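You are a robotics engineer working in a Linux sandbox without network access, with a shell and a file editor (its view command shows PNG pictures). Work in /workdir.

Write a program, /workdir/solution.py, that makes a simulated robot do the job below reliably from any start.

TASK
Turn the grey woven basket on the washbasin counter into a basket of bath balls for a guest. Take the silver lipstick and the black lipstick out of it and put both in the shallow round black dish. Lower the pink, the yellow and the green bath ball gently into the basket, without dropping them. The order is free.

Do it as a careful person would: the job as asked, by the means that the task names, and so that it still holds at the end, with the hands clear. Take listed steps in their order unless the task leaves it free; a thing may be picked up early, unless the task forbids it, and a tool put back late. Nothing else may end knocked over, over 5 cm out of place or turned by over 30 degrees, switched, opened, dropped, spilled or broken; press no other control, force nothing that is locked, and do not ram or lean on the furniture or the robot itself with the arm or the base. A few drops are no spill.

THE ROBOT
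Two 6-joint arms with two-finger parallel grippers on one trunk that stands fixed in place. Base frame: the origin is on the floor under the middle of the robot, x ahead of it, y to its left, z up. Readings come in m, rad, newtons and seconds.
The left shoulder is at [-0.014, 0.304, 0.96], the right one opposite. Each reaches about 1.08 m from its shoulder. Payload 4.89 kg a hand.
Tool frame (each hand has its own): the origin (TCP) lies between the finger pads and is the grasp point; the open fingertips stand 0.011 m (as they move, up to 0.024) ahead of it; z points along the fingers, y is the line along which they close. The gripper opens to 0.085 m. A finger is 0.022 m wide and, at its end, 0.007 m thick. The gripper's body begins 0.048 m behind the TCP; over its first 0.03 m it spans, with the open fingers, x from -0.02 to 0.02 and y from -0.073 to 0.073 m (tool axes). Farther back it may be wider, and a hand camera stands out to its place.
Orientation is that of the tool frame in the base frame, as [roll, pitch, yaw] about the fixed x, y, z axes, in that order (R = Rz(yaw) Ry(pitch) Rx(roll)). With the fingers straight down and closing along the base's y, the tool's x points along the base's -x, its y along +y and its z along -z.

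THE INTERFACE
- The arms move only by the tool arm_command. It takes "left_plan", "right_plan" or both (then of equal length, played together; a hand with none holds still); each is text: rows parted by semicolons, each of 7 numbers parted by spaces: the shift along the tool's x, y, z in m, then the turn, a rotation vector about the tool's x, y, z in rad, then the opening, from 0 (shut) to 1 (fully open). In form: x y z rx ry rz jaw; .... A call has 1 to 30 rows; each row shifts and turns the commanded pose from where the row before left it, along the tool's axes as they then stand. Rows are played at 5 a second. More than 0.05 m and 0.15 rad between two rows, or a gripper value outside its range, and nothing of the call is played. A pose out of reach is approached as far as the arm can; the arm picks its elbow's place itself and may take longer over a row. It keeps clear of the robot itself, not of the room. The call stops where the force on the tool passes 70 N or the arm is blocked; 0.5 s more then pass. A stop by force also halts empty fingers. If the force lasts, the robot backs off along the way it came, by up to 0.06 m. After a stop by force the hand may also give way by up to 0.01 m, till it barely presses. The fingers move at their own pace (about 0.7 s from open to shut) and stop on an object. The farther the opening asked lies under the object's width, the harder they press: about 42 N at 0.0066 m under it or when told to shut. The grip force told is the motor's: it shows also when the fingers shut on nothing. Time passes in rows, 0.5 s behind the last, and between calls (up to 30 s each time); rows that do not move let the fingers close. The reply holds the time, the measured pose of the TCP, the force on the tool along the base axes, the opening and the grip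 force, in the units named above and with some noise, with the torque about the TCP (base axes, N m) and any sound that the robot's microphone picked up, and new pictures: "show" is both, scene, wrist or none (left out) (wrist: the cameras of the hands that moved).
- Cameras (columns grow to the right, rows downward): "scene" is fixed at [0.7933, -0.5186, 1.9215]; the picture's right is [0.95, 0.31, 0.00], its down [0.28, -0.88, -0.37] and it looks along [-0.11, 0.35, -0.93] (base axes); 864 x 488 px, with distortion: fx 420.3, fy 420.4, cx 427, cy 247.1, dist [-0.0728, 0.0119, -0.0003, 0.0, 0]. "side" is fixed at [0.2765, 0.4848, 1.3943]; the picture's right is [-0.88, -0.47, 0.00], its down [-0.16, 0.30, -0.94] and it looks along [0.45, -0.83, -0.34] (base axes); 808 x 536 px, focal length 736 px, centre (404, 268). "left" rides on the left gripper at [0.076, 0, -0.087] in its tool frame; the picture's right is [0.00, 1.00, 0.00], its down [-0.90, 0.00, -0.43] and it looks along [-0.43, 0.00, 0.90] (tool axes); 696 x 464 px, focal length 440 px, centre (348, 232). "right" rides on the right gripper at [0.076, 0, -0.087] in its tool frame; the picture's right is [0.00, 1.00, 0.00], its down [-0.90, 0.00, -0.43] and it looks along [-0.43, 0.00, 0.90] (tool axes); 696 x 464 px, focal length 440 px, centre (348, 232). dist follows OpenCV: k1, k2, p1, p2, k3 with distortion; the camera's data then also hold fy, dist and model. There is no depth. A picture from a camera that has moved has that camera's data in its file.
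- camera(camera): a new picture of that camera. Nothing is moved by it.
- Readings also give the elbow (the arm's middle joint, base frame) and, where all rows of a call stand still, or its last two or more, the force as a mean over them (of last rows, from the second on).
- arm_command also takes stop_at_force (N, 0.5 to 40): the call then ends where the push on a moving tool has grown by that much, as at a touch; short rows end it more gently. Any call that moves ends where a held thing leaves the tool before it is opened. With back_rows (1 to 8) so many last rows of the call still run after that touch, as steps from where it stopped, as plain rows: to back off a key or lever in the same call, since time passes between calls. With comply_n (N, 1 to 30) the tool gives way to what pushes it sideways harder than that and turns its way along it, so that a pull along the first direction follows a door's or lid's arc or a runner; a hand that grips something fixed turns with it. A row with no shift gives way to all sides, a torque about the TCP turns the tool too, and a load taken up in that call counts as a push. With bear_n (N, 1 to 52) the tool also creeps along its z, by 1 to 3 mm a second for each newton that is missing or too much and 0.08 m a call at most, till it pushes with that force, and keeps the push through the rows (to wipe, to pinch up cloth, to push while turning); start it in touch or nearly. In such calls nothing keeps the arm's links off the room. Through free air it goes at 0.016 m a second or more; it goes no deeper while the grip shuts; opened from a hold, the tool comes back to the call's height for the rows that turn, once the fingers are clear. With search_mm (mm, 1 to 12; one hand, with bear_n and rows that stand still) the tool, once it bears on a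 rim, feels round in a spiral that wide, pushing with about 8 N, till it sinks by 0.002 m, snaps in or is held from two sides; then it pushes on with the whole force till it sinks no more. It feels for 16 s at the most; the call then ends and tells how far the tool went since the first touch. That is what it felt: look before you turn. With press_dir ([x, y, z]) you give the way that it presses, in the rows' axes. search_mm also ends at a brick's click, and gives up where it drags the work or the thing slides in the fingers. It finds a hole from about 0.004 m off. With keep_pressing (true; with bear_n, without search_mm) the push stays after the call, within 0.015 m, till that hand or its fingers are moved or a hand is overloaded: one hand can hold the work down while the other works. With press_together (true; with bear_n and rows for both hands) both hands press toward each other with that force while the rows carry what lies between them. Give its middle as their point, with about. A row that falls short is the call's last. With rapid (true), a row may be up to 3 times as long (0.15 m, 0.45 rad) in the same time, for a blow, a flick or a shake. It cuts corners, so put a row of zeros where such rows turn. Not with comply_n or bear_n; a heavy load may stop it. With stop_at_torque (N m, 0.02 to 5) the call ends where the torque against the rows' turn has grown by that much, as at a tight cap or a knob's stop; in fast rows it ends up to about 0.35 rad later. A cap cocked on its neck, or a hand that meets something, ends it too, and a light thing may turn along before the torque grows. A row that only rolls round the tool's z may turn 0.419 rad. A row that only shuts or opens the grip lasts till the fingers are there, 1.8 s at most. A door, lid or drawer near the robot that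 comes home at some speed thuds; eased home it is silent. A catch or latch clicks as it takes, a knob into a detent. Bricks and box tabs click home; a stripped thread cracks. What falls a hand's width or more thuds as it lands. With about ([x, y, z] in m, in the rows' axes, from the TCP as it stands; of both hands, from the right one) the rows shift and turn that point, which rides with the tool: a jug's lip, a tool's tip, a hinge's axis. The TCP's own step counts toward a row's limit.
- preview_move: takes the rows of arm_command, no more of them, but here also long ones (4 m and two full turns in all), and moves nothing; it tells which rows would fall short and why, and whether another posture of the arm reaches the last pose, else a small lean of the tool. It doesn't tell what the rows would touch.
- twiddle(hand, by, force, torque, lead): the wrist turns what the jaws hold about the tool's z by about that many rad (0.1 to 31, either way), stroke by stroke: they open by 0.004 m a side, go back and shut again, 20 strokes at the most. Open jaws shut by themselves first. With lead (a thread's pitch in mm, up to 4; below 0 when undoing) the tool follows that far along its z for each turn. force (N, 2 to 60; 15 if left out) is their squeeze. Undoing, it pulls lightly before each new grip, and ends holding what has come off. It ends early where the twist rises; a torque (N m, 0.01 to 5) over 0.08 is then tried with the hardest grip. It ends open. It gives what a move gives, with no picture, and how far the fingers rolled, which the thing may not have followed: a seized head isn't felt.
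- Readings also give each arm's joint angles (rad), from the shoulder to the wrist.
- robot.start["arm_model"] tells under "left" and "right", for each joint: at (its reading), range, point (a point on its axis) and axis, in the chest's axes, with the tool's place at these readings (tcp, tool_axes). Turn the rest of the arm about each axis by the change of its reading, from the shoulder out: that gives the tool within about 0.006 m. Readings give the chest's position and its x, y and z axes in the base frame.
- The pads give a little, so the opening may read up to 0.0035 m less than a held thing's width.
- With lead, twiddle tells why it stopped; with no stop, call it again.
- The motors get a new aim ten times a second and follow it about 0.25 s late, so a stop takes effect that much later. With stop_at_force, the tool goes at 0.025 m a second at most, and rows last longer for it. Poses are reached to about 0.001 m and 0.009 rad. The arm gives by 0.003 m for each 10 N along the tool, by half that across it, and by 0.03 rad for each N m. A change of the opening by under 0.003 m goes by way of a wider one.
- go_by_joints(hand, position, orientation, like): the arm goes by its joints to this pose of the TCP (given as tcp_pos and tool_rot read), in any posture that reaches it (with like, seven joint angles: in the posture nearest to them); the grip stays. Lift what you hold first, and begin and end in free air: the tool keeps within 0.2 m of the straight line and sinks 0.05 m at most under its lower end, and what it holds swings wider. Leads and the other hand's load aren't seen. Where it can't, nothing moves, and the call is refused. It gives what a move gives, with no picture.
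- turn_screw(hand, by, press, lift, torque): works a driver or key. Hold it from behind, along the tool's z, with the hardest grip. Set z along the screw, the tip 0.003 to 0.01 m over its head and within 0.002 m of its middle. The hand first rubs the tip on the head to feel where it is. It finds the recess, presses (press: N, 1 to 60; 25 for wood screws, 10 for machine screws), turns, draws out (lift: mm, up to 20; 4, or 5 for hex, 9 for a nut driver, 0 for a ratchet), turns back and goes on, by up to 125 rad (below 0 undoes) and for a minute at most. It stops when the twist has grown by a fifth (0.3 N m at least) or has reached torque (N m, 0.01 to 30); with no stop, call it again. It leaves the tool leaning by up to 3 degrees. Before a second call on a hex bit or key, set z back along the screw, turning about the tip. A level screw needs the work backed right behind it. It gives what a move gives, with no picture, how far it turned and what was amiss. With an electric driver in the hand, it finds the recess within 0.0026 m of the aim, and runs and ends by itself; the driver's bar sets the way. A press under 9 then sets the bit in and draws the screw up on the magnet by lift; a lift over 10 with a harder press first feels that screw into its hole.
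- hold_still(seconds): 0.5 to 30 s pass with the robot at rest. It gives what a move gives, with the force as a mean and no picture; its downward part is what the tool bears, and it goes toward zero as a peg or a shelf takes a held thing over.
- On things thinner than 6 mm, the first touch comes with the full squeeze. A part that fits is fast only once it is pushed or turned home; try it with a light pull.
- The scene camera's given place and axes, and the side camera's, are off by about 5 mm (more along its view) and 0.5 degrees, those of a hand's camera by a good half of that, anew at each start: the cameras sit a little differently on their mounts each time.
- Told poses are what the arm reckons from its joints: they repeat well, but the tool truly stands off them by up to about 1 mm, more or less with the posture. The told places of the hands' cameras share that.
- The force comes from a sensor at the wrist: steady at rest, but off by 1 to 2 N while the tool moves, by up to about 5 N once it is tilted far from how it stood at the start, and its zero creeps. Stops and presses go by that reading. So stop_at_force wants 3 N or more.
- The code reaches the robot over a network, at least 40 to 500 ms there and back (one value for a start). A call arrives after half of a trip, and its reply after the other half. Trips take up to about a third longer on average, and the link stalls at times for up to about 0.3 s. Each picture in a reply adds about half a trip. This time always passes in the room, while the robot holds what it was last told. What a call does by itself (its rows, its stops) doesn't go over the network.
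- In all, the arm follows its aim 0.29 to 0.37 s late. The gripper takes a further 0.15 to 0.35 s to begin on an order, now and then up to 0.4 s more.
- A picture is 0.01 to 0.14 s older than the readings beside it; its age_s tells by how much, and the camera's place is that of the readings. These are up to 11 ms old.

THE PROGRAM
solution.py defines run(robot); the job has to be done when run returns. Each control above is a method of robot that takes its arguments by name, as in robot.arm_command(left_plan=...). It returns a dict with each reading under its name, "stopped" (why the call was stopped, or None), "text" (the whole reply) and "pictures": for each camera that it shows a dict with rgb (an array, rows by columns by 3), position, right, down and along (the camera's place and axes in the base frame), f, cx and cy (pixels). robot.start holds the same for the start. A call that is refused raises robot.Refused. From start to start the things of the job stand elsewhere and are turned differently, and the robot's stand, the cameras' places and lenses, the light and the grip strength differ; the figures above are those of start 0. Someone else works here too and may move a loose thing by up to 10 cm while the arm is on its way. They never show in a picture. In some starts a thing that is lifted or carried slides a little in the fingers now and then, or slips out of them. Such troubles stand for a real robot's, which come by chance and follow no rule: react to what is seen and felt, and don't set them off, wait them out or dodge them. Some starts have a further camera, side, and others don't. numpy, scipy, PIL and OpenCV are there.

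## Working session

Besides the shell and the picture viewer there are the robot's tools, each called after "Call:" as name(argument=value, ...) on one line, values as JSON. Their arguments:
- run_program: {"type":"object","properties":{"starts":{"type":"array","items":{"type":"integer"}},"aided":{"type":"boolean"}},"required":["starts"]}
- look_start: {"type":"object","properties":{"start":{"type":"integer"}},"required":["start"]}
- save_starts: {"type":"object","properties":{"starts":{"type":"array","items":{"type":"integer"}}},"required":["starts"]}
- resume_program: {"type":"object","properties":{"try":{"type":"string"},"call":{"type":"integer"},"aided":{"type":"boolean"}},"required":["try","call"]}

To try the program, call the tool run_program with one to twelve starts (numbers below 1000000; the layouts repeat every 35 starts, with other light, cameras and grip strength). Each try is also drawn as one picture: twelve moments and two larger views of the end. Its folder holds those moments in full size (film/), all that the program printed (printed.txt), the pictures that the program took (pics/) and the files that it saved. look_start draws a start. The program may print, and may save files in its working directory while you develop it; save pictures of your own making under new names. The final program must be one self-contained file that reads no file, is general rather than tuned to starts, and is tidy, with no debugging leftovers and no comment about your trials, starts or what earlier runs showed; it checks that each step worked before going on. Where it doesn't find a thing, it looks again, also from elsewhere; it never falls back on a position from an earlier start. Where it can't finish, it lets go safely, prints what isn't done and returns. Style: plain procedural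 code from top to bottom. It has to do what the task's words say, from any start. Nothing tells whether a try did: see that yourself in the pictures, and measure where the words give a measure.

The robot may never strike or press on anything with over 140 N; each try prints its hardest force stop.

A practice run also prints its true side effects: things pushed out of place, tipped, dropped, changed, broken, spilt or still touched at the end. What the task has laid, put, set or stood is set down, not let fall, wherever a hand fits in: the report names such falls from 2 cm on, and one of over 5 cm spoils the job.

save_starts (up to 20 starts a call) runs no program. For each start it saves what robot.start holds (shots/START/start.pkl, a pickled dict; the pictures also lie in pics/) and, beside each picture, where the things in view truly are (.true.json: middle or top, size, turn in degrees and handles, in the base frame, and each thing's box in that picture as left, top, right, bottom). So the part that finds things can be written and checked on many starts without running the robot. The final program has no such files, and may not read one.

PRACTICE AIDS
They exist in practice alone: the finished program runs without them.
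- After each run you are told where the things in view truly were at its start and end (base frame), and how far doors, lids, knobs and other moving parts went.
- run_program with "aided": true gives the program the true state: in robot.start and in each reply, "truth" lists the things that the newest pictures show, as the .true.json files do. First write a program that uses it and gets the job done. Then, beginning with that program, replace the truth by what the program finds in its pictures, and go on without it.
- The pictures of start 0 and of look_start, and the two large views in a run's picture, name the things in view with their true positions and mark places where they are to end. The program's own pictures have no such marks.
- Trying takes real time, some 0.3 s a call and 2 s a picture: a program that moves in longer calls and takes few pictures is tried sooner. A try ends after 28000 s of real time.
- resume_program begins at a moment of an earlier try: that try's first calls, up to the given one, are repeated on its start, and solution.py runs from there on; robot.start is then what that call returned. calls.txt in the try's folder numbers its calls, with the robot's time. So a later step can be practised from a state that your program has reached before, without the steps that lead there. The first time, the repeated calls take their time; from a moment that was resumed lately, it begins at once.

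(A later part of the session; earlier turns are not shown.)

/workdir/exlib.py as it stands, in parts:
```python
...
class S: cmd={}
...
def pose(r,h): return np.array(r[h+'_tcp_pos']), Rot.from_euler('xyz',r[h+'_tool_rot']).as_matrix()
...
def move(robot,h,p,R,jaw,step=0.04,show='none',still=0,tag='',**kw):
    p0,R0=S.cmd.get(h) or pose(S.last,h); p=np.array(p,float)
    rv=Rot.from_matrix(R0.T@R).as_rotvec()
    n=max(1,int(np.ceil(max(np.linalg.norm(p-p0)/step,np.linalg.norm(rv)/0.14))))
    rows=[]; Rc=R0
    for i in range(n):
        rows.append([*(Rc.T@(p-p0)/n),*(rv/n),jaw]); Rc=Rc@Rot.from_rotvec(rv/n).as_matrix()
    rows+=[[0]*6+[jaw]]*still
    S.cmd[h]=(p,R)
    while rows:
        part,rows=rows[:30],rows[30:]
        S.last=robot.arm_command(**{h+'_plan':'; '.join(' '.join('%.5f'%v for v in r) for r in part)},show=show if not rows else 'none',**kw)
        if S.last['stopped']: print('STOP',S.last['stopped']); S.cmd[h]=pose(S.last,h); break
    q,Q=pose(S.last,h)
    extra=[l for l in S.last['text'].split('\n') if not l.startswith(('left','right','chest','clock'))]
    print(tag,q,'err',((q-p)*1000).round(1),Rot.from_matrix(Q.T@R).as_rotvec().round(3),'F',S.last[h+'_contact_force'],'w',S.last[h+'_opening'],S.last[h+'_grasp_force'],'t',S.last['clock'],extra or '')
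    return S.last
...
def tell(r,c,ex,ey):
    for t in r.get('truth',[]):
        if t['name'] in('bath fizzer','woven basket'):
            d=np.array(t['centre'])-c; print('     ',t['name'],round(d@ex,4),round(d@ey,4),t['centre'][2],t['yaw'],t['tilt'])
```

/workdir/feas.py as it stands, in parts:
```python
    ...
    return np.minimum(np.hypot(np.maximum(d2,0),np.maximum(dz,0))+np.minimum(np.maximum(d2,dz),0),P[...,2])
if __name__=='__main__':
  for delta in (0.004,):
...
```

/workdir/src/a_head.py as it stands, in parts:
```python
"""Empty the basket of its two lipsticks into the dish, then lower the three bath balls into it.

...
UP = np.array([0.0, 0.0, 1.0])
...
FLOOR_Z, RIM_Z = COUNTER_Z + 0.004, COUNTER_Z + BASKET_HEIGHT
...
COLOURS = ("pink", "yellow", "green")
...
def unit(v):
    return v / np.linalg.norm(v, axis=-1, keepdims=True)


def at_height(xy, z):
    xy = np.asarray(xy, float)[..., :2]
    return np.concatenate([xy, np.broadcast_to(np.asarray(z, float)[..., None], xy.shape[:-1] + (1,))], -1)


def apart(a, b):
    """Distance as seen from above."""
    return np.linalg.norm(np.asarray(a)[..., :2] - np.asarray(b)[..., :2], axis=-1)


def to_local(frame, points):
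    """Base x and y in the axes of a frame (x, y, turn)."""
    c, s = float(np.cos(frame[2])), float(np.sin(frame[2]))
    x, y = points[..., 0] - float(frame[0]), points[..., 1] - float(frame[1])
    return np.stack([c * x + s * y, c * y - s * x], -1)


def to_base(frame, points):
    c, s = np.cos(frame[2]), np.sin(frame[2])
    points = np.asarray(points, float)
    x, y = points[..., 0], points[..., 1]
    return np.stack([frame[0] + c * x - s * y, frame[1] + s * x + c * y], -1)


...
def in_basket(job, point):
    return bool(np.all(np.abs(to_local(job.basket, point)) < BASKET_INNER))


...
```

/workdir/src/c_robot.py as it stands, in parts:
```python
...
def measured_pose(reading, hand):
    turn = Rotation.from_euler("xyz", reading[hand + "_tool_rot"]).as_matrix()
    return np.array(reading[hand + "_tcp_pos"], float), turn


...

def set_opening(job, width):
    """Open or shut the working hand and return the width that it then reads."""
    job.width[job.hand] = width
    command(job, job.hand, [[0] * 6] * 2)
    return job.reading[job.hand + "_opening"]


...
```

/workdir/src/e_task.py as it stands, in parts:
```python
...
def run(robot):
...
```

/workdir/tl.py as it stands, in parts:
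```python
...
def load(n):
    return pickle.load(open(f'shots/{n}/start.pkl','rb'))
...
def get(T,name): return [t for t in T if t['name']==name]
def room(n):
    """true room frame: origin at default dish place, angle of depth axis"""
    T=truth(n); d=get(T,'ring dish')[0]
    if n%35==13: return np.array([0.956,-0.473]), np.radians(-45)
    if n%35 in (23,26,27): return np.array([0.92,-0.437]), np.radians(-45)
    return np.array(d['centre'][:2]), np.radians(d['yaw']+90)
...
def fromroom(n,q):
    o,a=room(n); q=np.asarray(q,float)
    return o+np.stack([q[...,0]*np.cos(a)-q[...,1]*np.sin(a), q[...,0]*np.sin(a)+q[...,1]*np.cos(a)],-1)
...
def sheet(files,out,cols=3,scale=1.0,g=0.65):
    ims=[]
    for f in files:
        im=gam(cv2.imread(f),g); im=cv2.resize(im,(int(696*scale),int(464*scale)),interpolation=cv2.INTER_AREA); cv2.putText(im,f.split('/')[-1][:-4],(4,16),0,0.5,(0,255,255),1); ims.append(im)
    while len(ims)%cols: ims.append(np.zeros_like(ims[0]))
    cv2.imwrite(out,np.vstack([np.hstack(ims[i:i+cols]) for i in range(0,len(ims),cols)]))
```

```bash
cd /workdir; python - <<'EOF'
import tl, numpy as np
rows=[]
for n in range(35):
    T=tl.truth(n); b=tl.get(T,'woven basket')[0]['centre']; d=tl.get(T,'ring dish')[0]['centre']
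    o,a=tl.room(n); c=tl.fromroom(n,(0.13,0.152))
    rows.append([b[0],b[1],d[0],d[1],round(float(c[0]),4),round(float(c[1]),4),round(float(a),4)])
open('src/z_table.py','w').write('\n\nLAYOUTS=np.array(%r)\n'%rows)
print(np.array(rows))
EOF
cat > src/z_log.py <<'EOF'


import pickle, time
class Logged:
    def __init__(s, robot): s.r=robot; s.start=robot.start; s.Refused=robot.Refused; s.n=0; s.log=[]; s.job=None; s.t0=time.process_time()
    def note(s,name,r,kw):
        s.n+=1; j=s.job; h=j.hand if j else 'right'
        if name=='camera':
            p=r['pictures'][kw['camera']]; q=dict(p); q['rgb']=cv2.imencode('.png',p['rgb'])[1]
            s.log.append(dict(call=s.n,camera=kw['camera'],picture=q,truth=r.get('truth'),reading={k:v for k,v in j.reading.items() if k not in('pictures','truth')},
                 state=pickle.dumps({k:getattr(j,k) for k in vars(j) if k not in('robot','reading')})))
            if not FAKE: pickle.dump(s.log,open('looks.pkl','wb'))
            print('#%d camera %s'%(s.n,kw['camera'])); return r
        extra=[l for l in r['text'].split('\n') if not l.startswith(('left_','right_','chest','clock','right joints','left joints'))]
        if VERBOSE or extra: print('#%d t%.1f cpu%.0f'%(s.n,r['clock'],time.process_time()-s.t0),name[:4],h[0],np.round(r[h+'_tcp_pos'],4).tolist(),np.degrees(r[h+'_tool_rot']).round().tolist(),'F',r[h+'_contact_force'],'w',r[h+'_opening'],[e[:110] for e in extra] or '')
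        return r
    def arm_command(s,**kw): return s.note('arm',s.r.arm_command(**kw),kw)
    def hold_still(s,**kw): return s.note('hold',s.r.hold_still(**kw),kw)
    def camera(s,**kw): return s.note('camera',s.r.camera(**kw),kw)
VERBOSE=True; FAKE=False
_begin=begin
def begin(robot):
    w=Logged(robot); job=_begin(w); w.job=job
    if not FAKE: pickle.dump(robot.start,open('start.pkl','wb'))
    return job
def _trace(name):
    f=globals()[name]
    def g(job,*a,**k):
        t=time.process_time()
        if name not in PLANS: print('==',name,*[getattr(x,'__name__','') for x in a])
        r=f(job,*a,**k)
        if name in PLANS and r is not None:
            ang=np.degrees(Rotation.from_matrix(r.turn).as_euler('ZXY' )); b=job.basket
            lean=np.degrees(np.arccos(-r.turn[2,2]))
            print('   ',name,r.hand,r.place.round(4),'lean %.0f cost %.2f'%(lean,r.cost),'lift %.1f'%(r.lift*1000) if hasattr(r,'lift') else '','fc %.1f'%r.forecast if hasattr(r,'forecast') else '','%.1fs'%(time.process_time()-t))
        return r
    g.__name__=name; globals()[name]=g
PLANS=('plan_stick','plan_ball','plan_push','basket_place')
for _n in PLANS+('survey','pick_up','put_stick','put_ball','make_room','recover'): _trace(_n)
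EOF
cat > src/z_aided.py <<'EOF'


def _names(truth,name): return [t for t in truth if t['name']==name]
def _proj(p,P):
    d=np.asarray(P)-p['position']; z=d@p['along']; return np.array([p['f']*(d@p['right'])/z+p['cx'],p['f']*(d@p['down'])/z+p['cy']])
def _absorb(job,truth,pic):
    tcp=job.aim[job.hand][0]; turn=job.aim[job.hand][1]
    def inview(P):
        if pic is None: return True
        q=_proj(pic,P); return 30<q[0]<666 and 30<q[1]<250
    b=_names(truth,'woven basket')
    if b: job.basket=np.array([*b[0]['centre'][:2],np.radians(b[0]['yaw'])])
    elif job.basket is not None and inview(at_height(job.basket,RIM_Z)): job.basket=None
    d=_names(truth,'ring dish')
    if d:
        f=[*d[0]['centre'][:2],np.radians(d[0]['yaw'])]
        job.dish=to_base(f,(-0.0035,0.0007)); job.posts=[to_base(f,POST_LOCAL)]
    seen=[np.array(t['centre'])-[0,0,.002] for t in _names(truth,'bath fizzer')]
    if job.load and job.load.colour:
        held=[s for s in seen if np.linalg.norm(s-tcp)<0.04]
        if held:
            c=(held[0]-tcp)@turn; print('    ball in hand',(c*1000).round(1)); job.load.spheres[0,:3]=c*[1,0,1]
        seen=[s for s in seen if np.linalg.norm(s-tcp)>=0.04]
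    old=dict(job.balls); new={}
    for c in list(old):
        m=[i for i,s in enumerate(seen) if np.linalg.norm(s-old[c])<0.02]
        if m: new[c]=seen.pop(m[0]); del old[c]
    for s in seen:
        free=[c for c in COLOURS if c not in new and not(job.load and job.load.colour==c)]
        if not free: continue
        c=min(free,key=lambda c: np.linalg.norm(old[c]-s) if c in old else 0.11)
        if c in old: print('    BALL MOVED',old[c],s)
        new[c]=s; old.pop(c,None)
    new.update({c:s for c,s in old.items() if not inview(s) or in_basket(job,s)})
    job.balls=new
    sticks=[]; caps=_names(truth,'lipstick cap')
    for t in _names(truth,'lipstick'):
        c=np.array(t['centre']); cap=[np.array(k['centre']) for k in caps if np.linalg.norm(np.array(k['centre'])-c)<0.021]
        ax=unit(cap[0]-c) if cap and t['tilt']>5 else UP
        if t['tilt']>5: print('    TILTED',t,caps)
        if job.load and not job.load.colour and np.linalg.norm(c-tcp)<0.06:
            print('    stick in hand',((c-tcp)@turn*1000).round(1),'expected',(job.load.ends.T@[.535,.465]*1000).round(1)); continue
        sticks.append(np.array([c-0.0335*ax,c+0.0385*ax]))
    for s in job.sticks:
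        if all(apart(s.mean(0),k.mean(0))>0.015 for k in sticks) and len(sticks)+bool(job.load and not job.load.colour)<2 and (not inview(s[1]) or job.load): sticks.append(s)
    job.sticks=sticks
POST_LOCAL=(0.05,0.02)
def first_look(job):
    truth=job.robot.start['truth']
    b=_names(truth,'woven basket')[0]['centre']; d=_names(truth,'ring dish')[0]['centre']
    k=np.argmin(np.linalg.norm(LAYOUTS[:,:4]-[*b[:2],*d[:2]],axis=1)); print('layout',k)
    job.counter=LAYOUTS[k,4:]; _absorb(job,truth,None)
def look(job):
    r=job.robot.camera(camera=job.hand); _absorb(job,r['truth'],r['pictures'][job.hand])
    if job.basket is not None:
        print('    basket',(job.basket*[1,1,57.3]).round(3),'balls in',[(to_local(job.basket,b)*1000).round().tolist()+[round(b[2],3)] for b in job.balls.values() if in_basket(job,b)])
EOF
cat > build.sh <<'EOF'
#!/bin/bash
# build.sh final | log | aided
cd /workdir/src
case "$1" in
 aided) cat a_head.py c_robot.py d_plan.py e_task.py z_table.py z_aided.py z_log.py;;
 log) cat a_head.py b_vision.py c_robot.py d_plan.py e_task.py z_log.py;;
 *) cat a_head.py b_vision.py c_robot.py d_plan.py e_task.py;;
esac > ../${2:-solution.py}
EOF
chmod +x build.sh
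cat > fake.py <<'EOF'
import sys, time, numpy as np, tl, io, contextlib, traceback
from scipy.spatial.transform import Rotation as Rot
import subprocess; subprocess.run(['./build.sh','aided','fake_sol.py'])
import fake_sol as S
S.FAKE=True
class Fake:
    class Refused(Exception): pass
    def __init__(s,n):
        s.start=tl.load(n); s.T=[dict(t,centre=np.array(t['centre'])) for t in tl.truth(n) if t['name'] in('bath fizzer','lipstick','ring dish','woven basket')]
        s.start['truth']=s.truth(); s.pose={h:S.measured_pose(s.start,h) for h in('left','right')}; s.w={h:.085 for h in s.pose}; s.held=None; s.t=0; s.falls=[]; s.hands=set()
    def truth(s): return [dict(t,centre=list(t['centre'])) for t in s.T]
    def reply(s,stop=None):
        r=dict(stopped=stop,text='',clock=s.t)
        for h,(p,R) in s.pose.items():
            r[h+'_tcp_pos']=p; r[h+'_tool_rot']=Rot.from_matrix(R).as_euler('xyz'); r[h+'_opening']=s.w[h]; r[h+'_contact_force']=0
        return r
    def hold_still(s,seconds): return s.reply()
    def camera(s,camera):
        p,R=s.pose[camera]
        return dict(truth=s.truth(),pictures={camera:dict(rgb=np.zeros((2,2,3),np.uint8),position=p+R@[.076,0,-.087],right=R[:,1],down=R@[-.9,0,-.43],along=R@[-.43,0,.9],f=440,cx=348,cy=232)})
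    def arm_command(s,left_plan=None,right_plan=None,stop_at_force=None,show=None):
        h='left' if left_plan else 'right'; rows=[list(map(float,r.split())) for r in (left_plan or right_plan).split(';')]; s.hands.add(h)
        assert len(rows)<=30
        for r in rows:
            assert np.linalg.norm(r[:3])<=.05 and np.linalg.norm(r[3:6])<=.15,r
            p,R=s.pose[h]; d=R@r[:3]; p=p+d; R=R@Rot.from_rotvec(r[3:6]).as_matrix(); s.pose[h]=(p,R); s.t+=.2; w=r[6]*.085
            if s.held is None:
                near=[t for t in s.T if t['name'] in('bath fizzer','lipstick') and np.linalg.norm(t['centre']-(p+R[:,2]*(.017 if t['name']!='lipstick' else .035)))<.016]
                if w==0 and s.w[h]>0 and near: s.held=(near[0],(near[0]['centre']-p)@R); s.w[h]=near[0]['size'][0]; s.base=near[0]['centre'][2]+(.004 if near[0]['name']!='lipstick' else .001)
                else: s.w[h]=w
                if w==0 and s.held is None:
                    tip=p+R[:,2]*.022
                    for t in s.T:
                        if t['name']=='bath fizzer' and abs(d[2])<1e-4 and np.linalg.norm(t['centre']-tip)<.036 and d@(t['centre']-tip)>0: t['centre']=t['centre']+d*[1,1,0]
            if s.held is not None:
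                t,o=s.held; t['centre']=p+R@o
                if w>0: s.falls.append(round((t['centre'][2]-s.base)*1000)); t['centre'][2]=s.base; s.held=None; s.w[h]=w
                elif stop_at_force and d[2]<0 and t['centre'][2]<s.base: 
                    s.pose[h]=(p+[0,0,s.base-t['centre'][2]],R); return s.reply('touch')
        s.t+=.5
        return s.reply()
if __name__=='__main__':
    S.VERBOSE=False
    for n in map(int,sys.argv[1:]):
        f=Fake(n); t=time.time(); out=io.StringIO()
        with contextlib.redirect_stdout(out):
            try: S.run(f)
            except Exception: traceback.print_exc(file=out)
        open('/tmp/fake_%d.txt'%n,'w').write(out.getvalue()); L=out.getvalue().strip().split('\n')
        print(n,'cpu %.0f sim %.0f'%(time.time()-t,f.t),f.hands,'falls',f.falls,[l[9:] for l in L if l.startswith('Setback')][:3],L[-1][:150],flush=True)
EOF
python fake.py 0; cat /tmp/fake_0.txt
```

```text
[[ 8.2000e-01 -3.1100e-01  9.2000e-01 -4.3700e-01  1.1194e+00 -4.2140e-01
  -7.8540e-01]
 [ 7.9400e-01 -2.9900e-01  9.2000e-01 -4.3700e-01  1.1194e+00 -4.2140e-01
  -7.8540e-01]
 [ 7.9300e-01 -3.1800e-01  9.2000e-01 -4.3700e-01  1.1194e+00 -4.2140e-01
  -7.8540e-01]
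 [ 8.0000e-01  6.0000e-02  9.6000e-01  4.1000e-02  1.0900e+00  1.9300e-01
   0.0000e+00]
 [ 8.3600e-01 -2.3500e-01  9.2000e-01 -4.3700e-01  1.1194e+00 -4.2140e-01
  -7.8540e-01]
 [ 8.3700e-01 -3.4400e-01  9.5600e-01 -4.7300e-01  1.1554e+00 -4.5740e-01
  -7.8540e-01]
 [ 8.0200e-01 -2.7600e-01  9.2000e-01 -4.3700e-01  1.1194e+00 -4.2140e-01
  -7.8540e-01]
 [ 4.1600e-01 -8.1800e-01  3.9100e-01 -9.6000e-01  5.4300e-01 -1.0900e+00
   4.7124e+00]
 [ 8.2000e-01 -3.1100e-01  9.2000e-01 -4.3700e-01  1.1194e+00 -4.2140e-01
  -7.8540e-01]
 [ 8.2200e-01 -3.3600e-01  9.2000e-01 -4.3700e-01  1.1194e+00 -4.2140e-01
  -7.8540e-01]
 [ 8.5000e-01 -9.0000e-02  1.0100e+00 -1.0900e-01  1.1400e+00  4.3000e-02
   0.0000e+00]
 [ 8.0900e-01 -3.1400e-01  9.2000e-01 -4.3700e-01  1.1194e+00 -4.2140e-01
  -7.8540e-01]
 [ 8.1300e-01 -3.0800e-01  9.2000e-01 -4.3700e-01  1.1194e+00 -4.2140e-01
  -7.8540e-01]
 [ 8.0100e-01 -3.4300e-01  8.9600e-01 -4.6700e-01  1.1554e+00 -4.5740e-01
  -7.8540e-01]
 [ 7.7500e-01 -3.5600e-01  8.8500e-01 -4.7300e-01  1.0844e+00 -4.5740e-01
  -7.8540e-01]
 [ 7.8500e-01 -3.4600e-01  8.8500e-01 -4.7300e-01  1.0844e+00 -4.5740e-01
  -7.8540e-01]
 [ 8.2000e-01 -3.1100e-01  9.2000e-01 -4.3700e-01  1.1194e+00 -4.2140e-01
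  -7.8540e-01]
 [ 8.2500e-01 -3.4800e-01  9.2000e-01 -4.3700e-01  1.1194e+00 -4.2140e-01
  -7.8540e-01]
 [ 8.2000e-01 -3.1100e-01  9.2000e-01 -4.3700e-01  1.1194e+00 -4.2140e-01
  -7.8540e-01]
 [ 7.9800e-01 -3.0600e-01  9.2000e-01 -4.3700e-01  1.1194e+00 -4.2140e-01
  -7.8540e-01]
 [ 8.2500e-01 -3.4200e-01  9.2000e-01 -4.3700e-01  1.1194e+00 -4.2140e-01
  -7.8540e-01]
 [ 5.9600e-01 -5.4400e-01  7.0800e-01 -6.4900e-01  9.0740e-01 -6.3340e-01
  -7.8540e-01]
 [ 7.8500e-01 -3.4600e-01  8.8500e-01 -4.7300e-01  1.0844e+00 -4.5740e-01
  -7.8540e-01]
 [ 8.0800e-01 -2.7500e-01  8.8000e-01 -4.1800e-01  1.1194e+00 -4.2140e-01
  -7.8540e-01]
 [ 8.1000e-01 -3.3400e-01  9.2000e-01 -4.3700e-01  1.1194e+00 -4.2140e-01
  -7.8540e-01]
 [ 8.0400e-01 -2.9900e-01  9.2000e-01 -4.3700e-01  1.1194e+00 -4.2140e-01
  -7.8540e-01]
 [ 7.8200e-01 -3.1200e-01  9.0500e-01 -4.0000e-01  1.1194e+00 -4.2140e-01
  -7.8540e-01]
 [ 8.1100e-01 -3.3700e-01  9.0500e-01 -4.5600e-01  1.1194e+00 -4.2140e-01
  -7.8540e-01]
 [ 8.0000e-01  2.6000e-01  9.6000e-01  2.4100e-01  1.0900e+00  3.9300e-01
   0.0000e+00]
 [ 7.8500e-01 -3.4600e-01  8.8500e-01 -4.7300e-01  1.0844e+00 -4.5740e-01
  -7.8540e-01]
 [ 8.2000e-01 -3.1100e-01  9.2000e-01 -4.3700e-01  1.1194e+00 -4.2140e-01
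  -7.8540e-01]
 [ 7.7700e-01  3.2000e-02  9.6000e-01  4.1000e-02  1.0900e+00  1.9300e-01
   0.0000e+00]
 [ 8.0600e-01 -3.3200e-01  9.2000e-01 -4.3700e-01  1.1194e+00 -4.2140e-01
  -7.8540e-01]
 [ 8.6000e-01 -3.0000e-03  1.0100e+00 -9.0000e-03  1.1400e+00  1.4300e-01
   0.0000e+00]
 [ 4.1000e-01 -8.0000e-01  3.9100e-01 -9.6000e-01  5.4300e-01 -1.0900e+00
   4.7124e+00]]
0 cpu 20 sim 171 {'right'} falls [0, 0, 8, 8, 10] [] missing [] to move [] []
layout 0
== survey
#1 t4.5 cpu0 arm r [0.8104, -0.2828, 1.1651] [-180.0, -15.0, -75.0] F 0 w 0.085 ['']
#2 camera right
    basket [   0.82    -0.311 -135.01 ] balls in []
== pick_up plan_stick
    plan_stick right [ 0.8251 -0.3337  0.927 ] lean 20 cost 1.86   0.7s
#3 t5.4 cpu1 arm r [0.8104, -0.2828, 1.1651] [-180.0, -15.0, -75.0] F 0 w 0.02799985 ['']
#4 t10.1 cpu1 arm r [0.8251, -0.3337, 1.033] [-180.0, 20.0, 150.0] F 0 w 0.02799985 ['']
#5 camera right
    basket [   0.82    -0.311 -135.01 ] balls in []
    plan_stick right [ 0.8251 -0.3337  0.927 ] lean 20 cost 0.72   0.7s
#6 t10.8 cpu1 arm r [0.8251, -0.3337, 1.033] [-180.0, 20.0, 150.0] F 0 w 0.02799985 ['']
#7 t15.5 cpu1 arm r [0.8251, -0.3337, 0.9311] [-180.0, 20.0, 150.0] F 0 w 0.02799985 ['']
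#8 t16.6 cpu2 arm r [0.8251, -0.3337, 0.9271] [-180.0, 20.0, 150.0] F 0 w 0.02799985 ['']
#9 t17.5 cpu2 arm r [0.8251, -0.3337, 0.9271] [-180.0, 20.0, 150.0] F 0 w 0.02 ['']
#10 t18.8 cpu2 arm r [0.8251, -0.3337, 0.9571] [-180.0, 20.0, 150.0] F 0 w 0.02 ['']
#11 t20.1 cpu2 arm r [0.8251, -0.3337, 1.0331] [-180.0, 20.0, 150.0] F 0 w 0.02 ['']
== put_stick
#12 t21.4 cpu2 arm r [0.9086, -0.4146, 1.0331] [-180.0, 20.0, 150.0] F 0 w 0.02 ['']
#13 camera right
    stick in hand [ 9.4 -0.  39.2] expected [ 9.4 -0.  39.2]
    basket [   0.82    -0.311 -135.01 ] balls in []
#14 t22.1 cpu2 arm r [0.9086, -0.4146, 1.0331] [-180.0, 20.0, 150.0] F 0 w 0.02 ['']
#15 t26.2 cpu2 arm r [0.9086, -0.4146, 0.9437] [-180.0, 20.0, 150.0] F 0 w 0.02 ['']
#16 t28.0 cpu2 arm r [0.9086, -0.4146, 0.9281] [-180.0, 20.0, 150.0] F 0 w 0.02 ['']
#17 t28.9 cpu2 arm r [0.9086, -0.4146, 0.9281] [-180.0, 20.0, 150.0] F 0 w 0.031999950000000006 ['']
#18 t30.2 cpu2 arm r [0.9086, -0.4146, 0.9581] [-180.0, 20.0, 150.0] F 0 w 0.031999950000000006 ['']
#19 t31.3 cpu2 arm r [0.9086, -0.4146, 1.008] [-180.0, 20.0, 150.0] F 0 w 0.031999950000000006 ['']
#20 camera right
    basket [   0.82    -0.311 -135.01 ] balls in []
== pick_up plan_stick
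    plan_stick right [ 0.7799 -0.3231  0.9328] lean 20 cost 4.23   0.4s
#21 t32.2 cpu2 arm r [0.9086, -0.4146, 1.008] [-180.0, 20.0, 150.0] F 0 w 0.02799985 ['']
#22 t35.9 cpu2 arm r [0.78, -0.3231, 1.033] [-180.0, 20.0, 45.0] F 0 w 0.02799985 ['']
#23 camera right
    basket [   0.82    -0.311 -135.01 ] balls in []
    plan_stick right [ 0.7799 -0.3231  0.9328] lean 20 cost 4.23   0.4s
#24 t36.6 cpu2 arm r [0.78, -0.3231, 1.033] [-180.0, 20.0, 45.0] F 0 w 0.02799985 ['']
#25 t41.1 cpu2 arm r [0.7799, -0.3231, 0.9368] [-180.0, 20.0, 45.0] F 0 w 0.02799985 ['']
#26 t42.2 cpu2 arm r [0.7799, -0.3231, 0.9328] [-180.0, 20.0, 45.0] F 0 w 0.02799985 ['']
#27 t43.1 cpu2 arm r [0.7799, -0.3231, 0.9328] [-180.0, 20.0, 45.0] F 0 w 0.02 ['']
#28 t44.4 cpu2 arm r [0.7799, -0.3232, 0.9628] [-180.0, 20.0, 45.0] F 0 w 0.02 ['']
#29 t45.7 cpu2 arm r [0.7799, -0.3231, 1.033] [-180.0, 20.0, 45.0] F 0 w 0.02 ['']
== put_stick
#30 t49.4 cpu2 arm r [0.9363, -0.4218, 1.033] [180.0, 20.0, 150.0] F 0 w 0.02 ['']
#31 camera right
    stick in hand [10.5 -0.1 44.9] expected [10.4  0.  45. ]
    basket [   0.82    -0.311 -135.01 ] balls in []
#32 t50.1 cpu2 arm r [0.9363, -0.4218, 1.033] [180.0, 20.0, 150.0] F 0 w 0.02 ['']
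#33 t54.0 cpu2 arm r [0.9364, -0.4218, 0.9493] [180.0, 20.0, 150.0] F 0 w 0.02 ['']
#34 t55.8 cpu2 arm r [0.9364, -0.4218, 0.9338] [180.0, 20.0, 150.0] F 0 w 0.02 ['']
#35 t56.7 cpu2 arm r [0.9364, -0.4218, 0.9338] [180.0, 20.0, 150.0] F 0 w 0.031999950000000006 ['']
#36 t58.0 cpu2 arm r [0.9364, -0.4218, 0.9638] [180.0, 20.0, 150.0] F 0 w 0.031999950000000006 ['']
#37 t59.1 cpu2 arm r [0.9364, -0.4219, 1.008] [180.0, 20.0, 150.0] F 0 w 0.031999950000000006 ['']
#38 camera right
    basket [   0.82    -0.311 -135.01 ] balls in []
== pick_up plan_ball
    basket_place right [ 0.82   -0.311   0.9028] lean 0 cost 3.00 lift 9.6  1.5s
    plan_ball right [ 0.65   -0.204   0.8892] lean 0 cost 1.43   1.9s
#39 t60.0 cpu4 arm r [0.9364, -0.4219, 1.008] [180.0, 20.0, 150.0] F 0 w 0.06199985 ['']
#40 t62.3 cpu4 arm r [0.65, -0.204, 1.008] [-180.0, -0.0, 165.0] F 0 w 0.06199985 ['']
#41 camera right
    basket [   0.82    -0.311 -135.01 ] balls in []
    basket_place right [ 0.82   -0.311   0.9028] lean 0 cost 2.61 lift 9.6  0.4s
    plan_ball right [ 0.65   -0.204   0.8892] lean 0 cost 0.03   0.8s
#42 t63.0 cpu5 arm r [0.65, -0.204, 1.008] [-180.0, -0.0, 165.0] F 0 w 0.06199985 ['']
#43 t68.1 cpu5 arm r [0.65, -0.204, 0.8933] [-180.0, -0.0, 165.0] F 0 w 0.06199985 ['']
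#44 t69.2 cpu5 arm r [0.65, -0.204, 0.8893] [-180.0, -0.0, 165.0] F 0 w 0.06199985 ['']
#45 t70.1 cpu5 arm r [0.65, -0.204, 0.8893] [-180.0, -0.0, 165.0] F 0 w 0.05 ['']
#46 t71.4 cpu5 arm r [0.65, -0.204, 0.9193] [-180.0, -0.0, 165.0] F 0 w 0.05 ['']
#47 t72.9 cpu5 arm r [0.65, -0.204, 1.0081] [-180.0, -0.0, 165.0] F 0 w 0.05 ['']
== put_ball
    basket_place right [ 0.82   -0.311   0.9028] lean 0 cost 2.61 lift 9.6  0.4s
#48 t74.8 cpu6 arm r [0.82, -0.311, 1.0081] [-180.0, -0.0, 165.0] F 0 w 0.05 ['']
#49 camera right
    ball in hand [ 0.   0.  17.2]
    basket [   0.82    -0.311 -135.01 ] balls in []
    basket_place right [ 0.82   -0.311   0.9028] lean 0 cost 2.59 lift 9.6  0.4s
#50 t75.5 cpu6 arm r [0.82, -0.311, 1.0081] [-180.0, -0.0, 165.0] F 0 w 0.05 ['']
#51 t79.6 cpu6 arm r [0.82, -0.311, 0.9208] [-180.0, -0.0, 165.0] F 0 w 0.05 ['']
#52 t82.3 cpu6 arm r [0.82, -0.311, 0.9008] [-180.0, -0.0, 165.0] F 0 w 0.05 ['']
#53 t83.2 cpu6 arm r [0.82, -0.311, 0.9008] [-180.0, -0.0, 165.0] F 0 w 0.05399965 ['']
#54 t84.5 cpu6 arm r [0.82, -0.311, 0.9308] [-180.0, -0.0, 165.0] F 0 w 0.05399965 ['']
#55 t85.8 cpu6 arm r [0.82, -0.311, 1.0081] [-180.0, -0.0, 165.0] F 0 w 0.05399965 ['']
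#56 t87.7 cpu6 arm r [0.8371, -0.3407, 1.0537] [-180.0, -15.0, 120.0] F 0 w 0.05399965 ['']
#57 camera right
    basket [   0.82    -0.311 -135.01 ] balls in [[-0.0, -0.0, np.float64(0.876)]]
    plan_push right [ 0.8227 -0.2772  0.9041] lean 13 cost 14.34  fc 6.9 2.4s
== make_room
    plan_push right [ 0.8227 -0.2772  0.9041] lean 13 cost 14.34  fc 6.9 2.6s
#58 t88.6 cpu11 arm r [0.8371, -0.3407, 1.0537] [-180.0, -15.0, 120.0] F 0 w 0.0 ['']
#59 t90.3 cpu11 arm r [0.8227, -0.2772, 1.0081] [174.0, -12.0, 82.0] F 0 w 0.0 ['']
#60 camera right
    basket [   0.82    -0.311 -135.01 ] balls in [[-0.0, -0.0, np.float64(0.876)]]
    plan_push right [ 0.8227 -0.2772  0.9041] lean 13 cost 13.42  fc 6.9 2.5s
#61 t91.0 cpu13 arm r [0.8227, -0.2772, 1.0081] [174.0, -12.0, 82.0] F 0 w 0.0 ['']
#62 t95.5 cpu13 arm r [0.8228, -0.2771, 0.9082] [174.0, -12.0, 82.0] F 0 w 0.0 ['']
#63 t96.6 cpu13 arm r [0.8228, -0.2772, 0.9041] [174.0, -12.0, 82.0] F 0 w 0.0 ['']
#64 t100.3 cpu13 arm r [0.8152, -0.3218, 0.9042] [174.0, -12.0, 82.0] F 0 w 0.0 ['']
#65 t101.0 cpu13 arm r [0.8156, -0.3199, 0.9042] [174.0, -12.0, 82.0] F 0 w 0.0 ['']
#66 t102.3 cpu13 arm r [0.8155, -0.3199, 0.9342] [174.0, -12.0, 82.0] F 0 w 0.0 ['']
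#67 t103.6 cpu13 arm r [0.8155, -0.3199, 1.0081] [174.0, -12.0, 82.0] F 0 w 0.0 ['']
#68 t105.1 cpu13 arm r [0.8289, -0.3556, 1.0498] [-164.0, -14.0, 56.0] F 0 w 0.0 ['']
#69 camera right
    BALL MOVED [ 0.81999689 -0.31099514  0.876     ] [ 0.81243249 -0.3556735   0.876     ]
    basket [   0.82    -0.311 -135.01 ] balls in [[37.0, 26.0, np.float64(0.876)]]
== pick_up plan_ball
    basket_place right [ 0.8416 -0.3072  0.9023] lean 18 cost 7.95 lift 10.0  0.5s
    plan_ball right [ 0.7023 -0.276   0.8885] lean 16 cost 1.50   0.7s
#70 t106.0 cpu15 arm r [0.8289, -0.3556, 1.0498] [-164.0, -14.0, 56.0] F 0 w 0.06199985 ['']
#71 t107.9 cpu15 arm r [0.7023, -0.276, 1.0081] [164.0, 0.0, 90.0] F 0 w 0.06199985 ['']
#72 camera right
    basket [   0.82    -0.311 -135.01 ] balls in [[37.0, 26.0, np.float64(0.876)]]
    basket_place right [ 0.8416 -0.3072  0.9023] lean 18 cost 7.93 lift 10.0  0.5s
    plan_ball right [ 0.7023 -0.276   0.8885] lean 16 cost 0.08   0.7s
#73 t108.6 cpu16 arm r [0.7023, -0.276, 1.0081] [164.0, 0.0, 90.0] F 0 w 0.06199985 ['']
#74 t113.9 cpu16 arm r [0.7023, -0.276, 0.8925] [164.0, 0.0, 90.0] F 0 w 0.06199985 ['']
#75 t115.0 cpu16 arm r [0.7022, -0.276, 0.8885] [164.0, 0.0, 90.0] F 0 w 0.06199985 ['']
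#76 t115.9 cpu16 arm r [0.7022, -0.276, 0.8885] [164.0, 0.0, 90.0] F 0 w 0.05 ['']
#77 t117.2 cpu16 arm r [0.7023, -0.276, 0.9185] [164.0, 0.0, 90.0] F 0 w 0.05 ['']
#78 t118.7 cpu16 arm r [0.7022, -0.276, 1.008] [164.0, 0.0, 90.0] F 0 w 0.05 ['']
== put_ball
    basket_place right [ 0.8416 -0.3072  0.9023] lean 18 cost 7.37 lift 10.0  0.5s
#79 t120.2 cpu16 arm r [0.8415, -0.3072, 1.008] [162.0, 0.0, 95.0] F 0 w 0.05 ['']
#80 camera right
    ball in hand [ 0.  -0.1 17.1]
    basket [   0.82    -0.311 -135.01 ] balls in [[37.0, 26.0, np.float64(0.876)]]
    basket_place right [ 0.8416 -0.3072  0.9023] lean 18 cost 6.96 lift 10.0  0.5s
#81 t120.9 cpu17 arm r [0.8416, -0.3072, 1.008] [162.0, 0.0, 95.0] F 0 w 0.05 ['']
#82 t125.0 cpu17 arm r [0.8415, -0.3072, 0.9203] [162.0, 0.0, 95.0] F 0 w 0.05 ['']
#83 t127.7 cpu17 arm r [0.8415, -0.3072, 0.9003] [162.0, 0.0, 95.0] F 0 w 0.05 ['']
#84 t128.6 cpu17 arm r [0.8415, -0.3072, 0.9003] [162.0, 0.0, 95.0] F 0 w 0.05399965 ['']
#85 t129.9 cpu17 arm r [0.8415, -0.3072, 0.9303] [162.0, 0.0, 95.0] F 0 w 0.05399965 ['']
#86 t131.2 cpu17 arm r [0.8415, -0.3072, 1.008] [162.0, 0.0, 95.0] F 0 w 0.05399965 ['']
#87 t133.3 cpu17 arm r [0.8229, -0.3564, 1.0497] [164.0, -14.0, 139.0] F 0 w 0.05399965 ['']
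#88 camera right
    basket [   0.82    -0.311 -135.01 ] balls in [[37.0, 26.0, np.float64(0.876)], [-22.0, 16.0, np.float64(0.876)]]
== pick_up plan_ball
    basket_place right [ 0.7957 -0.3042  0.9049] lean 12 cost 5.08 lift 12.1  0.4s
    plan_ball right [ 0.8096 -0.172   0.8875] lean 25 cost 3.00   0.4s
#89 t134.2 cpu17 arm r [0.8229, -0.3564, 1.0497] [164.0, -14.0, 139.0] F 0 w 0.06199985 ['']
#90 t138.1 cpu17 arm r [0.8095, -0.172, 1.008] [-171.0, 24.0, -116.0] F 0 w 0.06199985 ['']
#91 camera right
    basket [   0.82    -0.311 -135.01 ] balls in [[37.0, 26.0, np.float64(0.876)], [-22.0, 16.0, np.float64(0.876)]]
    basket_place right [ 0.7957 -0.3042  0.9049] lean 12 cost 5.16 lift 12.1  0.3s
    plan_ball right [ 0.8096 -0.172   0.8875] lean 25 cost 1.73   0.4s
#92 t138.8 cpu18 arm r [0.8095, -0.172, 1.008] [-171.0, 24.0, -116.0] F 0 w 0.06199985 ['']
#93 t144.1 cpu18 arm r [0.8094, -0.1718, 0.8916] [-171.0, 24.0, -116.0] F 0 w 0.06199985 ['']
#94 t145.2 cpu18 arm r [0.8094, -0.1718, 0.8876] [-171.0, 24.0, -116.0] F 0 w 0.06199985 ['']
#95 t146.1 cpu18 arm r [0.8094, -0.1718, 0.8876] [-171.0, 24.0, -116.0] F 0 w 0.05 ['']
#96 t147.4 cpu18 arm r [0.8094, -0.1718, 0.9175] [-171.0, 24.0, -116.0] F 0 w 0.05 ['']
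#97 t148.9 cpu18 arm r [0.8094, -0.1718, 1.008] [-171.0, 24.0, -116.0] F 0 w 0.05 ['']
== put_ball
    basket_place right [ 0.7957 -0.3042  0.9049] lean 12 cost 5.61 lift 12.1  0.4s
#98 t153.0 cpu18 arm r [0.7954, -0.3041, 1.008] [-168.0, -0.0, 135.0] F 0 w 0.05 ['']
#99 camera right
    ball in hand [-0.5 -0.1 17.4]
    basket [   0.82    -0.311 -135.01 ] balls in [[37.0, 26.0, np.float64(0.876)], [-22.0, 16.0, np.float64(0.876)]]
    basket_place right [ 0.7953 -0.3038  0.9051] lean 12 cost 5.07 lift 12.1  1.3s
#100 t153.7 cpu20 arm r [0.7951, -0.3037, 1.008] [-168.0, -0.0, 135.0] F 0 w 0.05 ['']
#101 t157.6 cpu20 arm r [0.7951, -0.3037, 0.9232] [-168.0, -0.0, 135.0] F 0 w 0.05 ['']
#102 t160.3 cpu20 arm r [0.7952, -0.3037, 0.9032] [-168.0, -0.0, 135.0] F 0 w 0.05 ['']
#103 t161.2 cpu20 arm r [0.7952, -0.3037, 0.9032] [-168.0, -0.0, 135.0] F 0 w 0.05399965 ['']
#104 t162.5 cpu20 arm r [0.7952, -0.3037, 0.9332] [-168.0, -0.0, 135.0] F 0 w 0.05399965 ['']
#105 t163.8 cpu20 arm r [0.7952, -0.3037, 1.0081] [-168.0, -0.0, 135.0] F 0 w 0.05399965 ['']
#106 t164.9 cpu20 arm r [0.8226, -0.3124, 1.0587] [-180.0, -0.0, 150.0] F 0 w 0.05399965 ['']
#107 camera right
    basket [   0.82    -0.311 -135.01 ] balls in [[37.0, 26.0, np.float64(0.876)], [-22.0, 16.0, np.float64(0.876)], [16.0, -22.0, np.float64(0.876)]]
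== survey
#108 t167.4 cpu20 arm r [0.8152, -0.3201, 1.1652] [-180.0, -15.0, 90.0] F 0 w 0.05399965 ['']
#109 camera right
    basket [   0.82    -0.311 -135.01 ] balls in [[37.0, 26.0, np.float64(0.876)], [-22.0, 16.0, np.float64(0.876)], [16.0, -22.0, np.float64(0.876)]]
#110 t170.9 cpu20 arm r [0.414, -0.4535, 1.2381] [-180.0, -0.0, -180.0] F 0 w 0.05399965 ['']
missing [] to move [] []
```

```bash
cd /workdir; ls runs/003_start0/pics runs/007_start0/pics | head -80; python -c "
import tl,glob
tl.sheet(sorted(glob.glob('runs/007_start0/pics/*right.png'))[:12],'v/s1.png',4,0.55)"
```

```text
runs/003_start0/pics:
000_left.json
000_left.png
000_right.json
000_right.png
000_scene.json
000_scene.png
000_side.json
000_side.png
001_right.json
001_right.png
002_right.json
002_right.png
002_scene.json
002_scene.png
003_right.json
003_right.png
004_right.json
004_right.png
005_right.json
005_right.png
007_right.json
007_right.png
008_right.json
008_right.png
010_right.json
010_right.png
013_side.json
013_side.png
015_side.json
015_side.png
018_side.json
018_side.png

runs/007_start0/pics:
000_left.json
000_left.png
000_right.json
000_right.png
000_scene.json
000_scene.png
000_side.json
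000_side.png
004_right.json
004_right.png
005_right.json
005_right.png
007_right.json
007_right.png
011_right.json
011_right.png
012_right.json
012_right.png
015_right.json
015_right.png
019_right.json
019_right.png
020_right.json
020_right.png
022_right.json
022_right.png
026_right.json
026_right.png
027_right.json
027_right.png
030_right.json
030_right.png
031_right.json
031_right.png
033_right.json
033_right.png
034_right.json
034_right.png
036_right.json
036_right.png
037_right.json
037_right.png
039_right.json
039_right.png
040_right.json
```

View /workdir/v/s1.png

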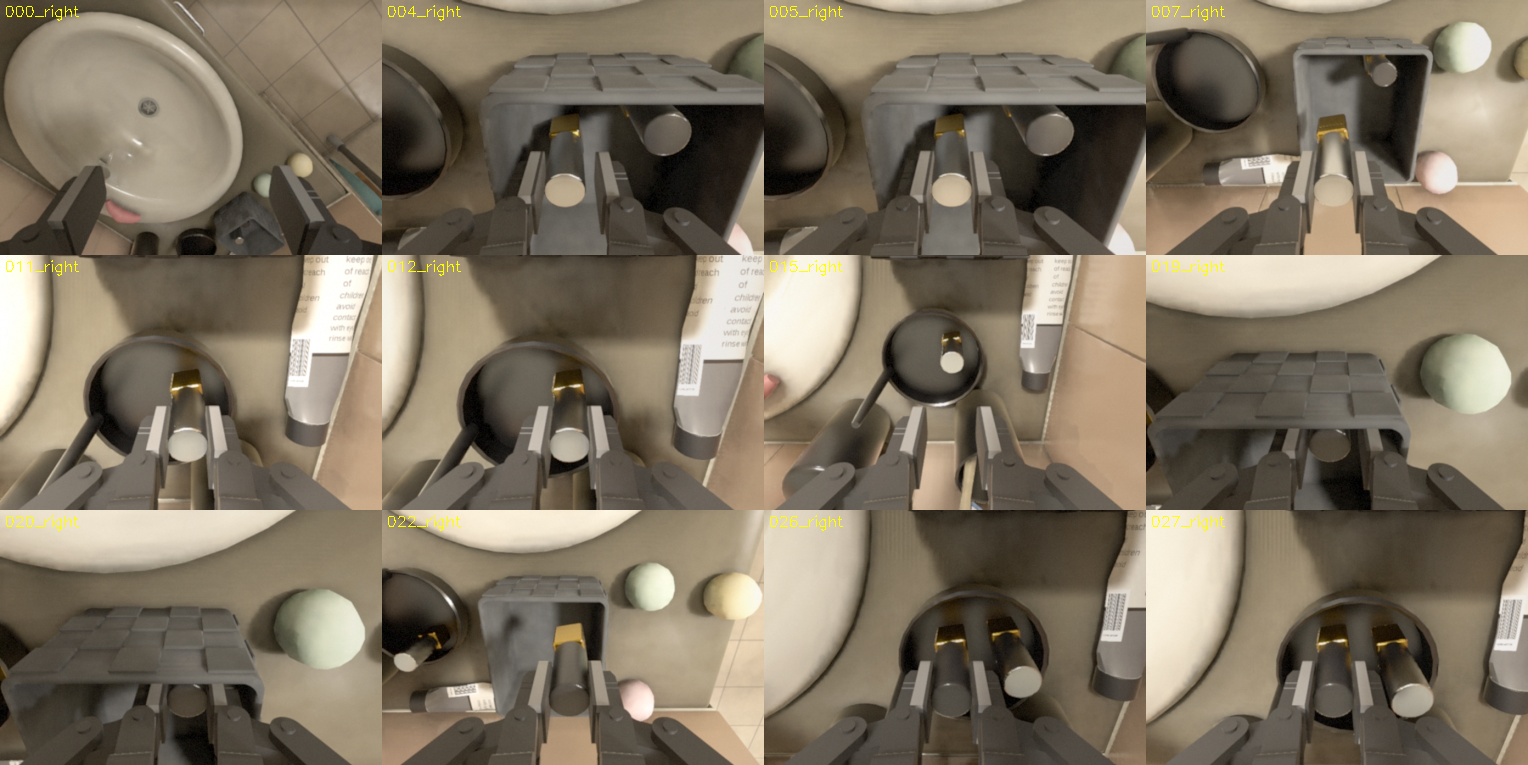

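```bash
cd /workdir; python -c "
import tl,glob
tl.sheet(sorted(glob.glob('runs/003_start0/pics/*right.png'))[1:7],'v/s2.png',2,1.0)"; cat runs/003_start0/pics/001_right.json
```

```text
{"position": [0.7229, -0.2994, 1.2366], "right": [0.7084, 0.7058, -0.0029], "down": [0.6369, -0.6376, 0.4335], "along": [0.304, -0.309, -0.9011], "f": 440.3, "cx": 348.0, "cy": 232.0, "age_s": 0.024}
```

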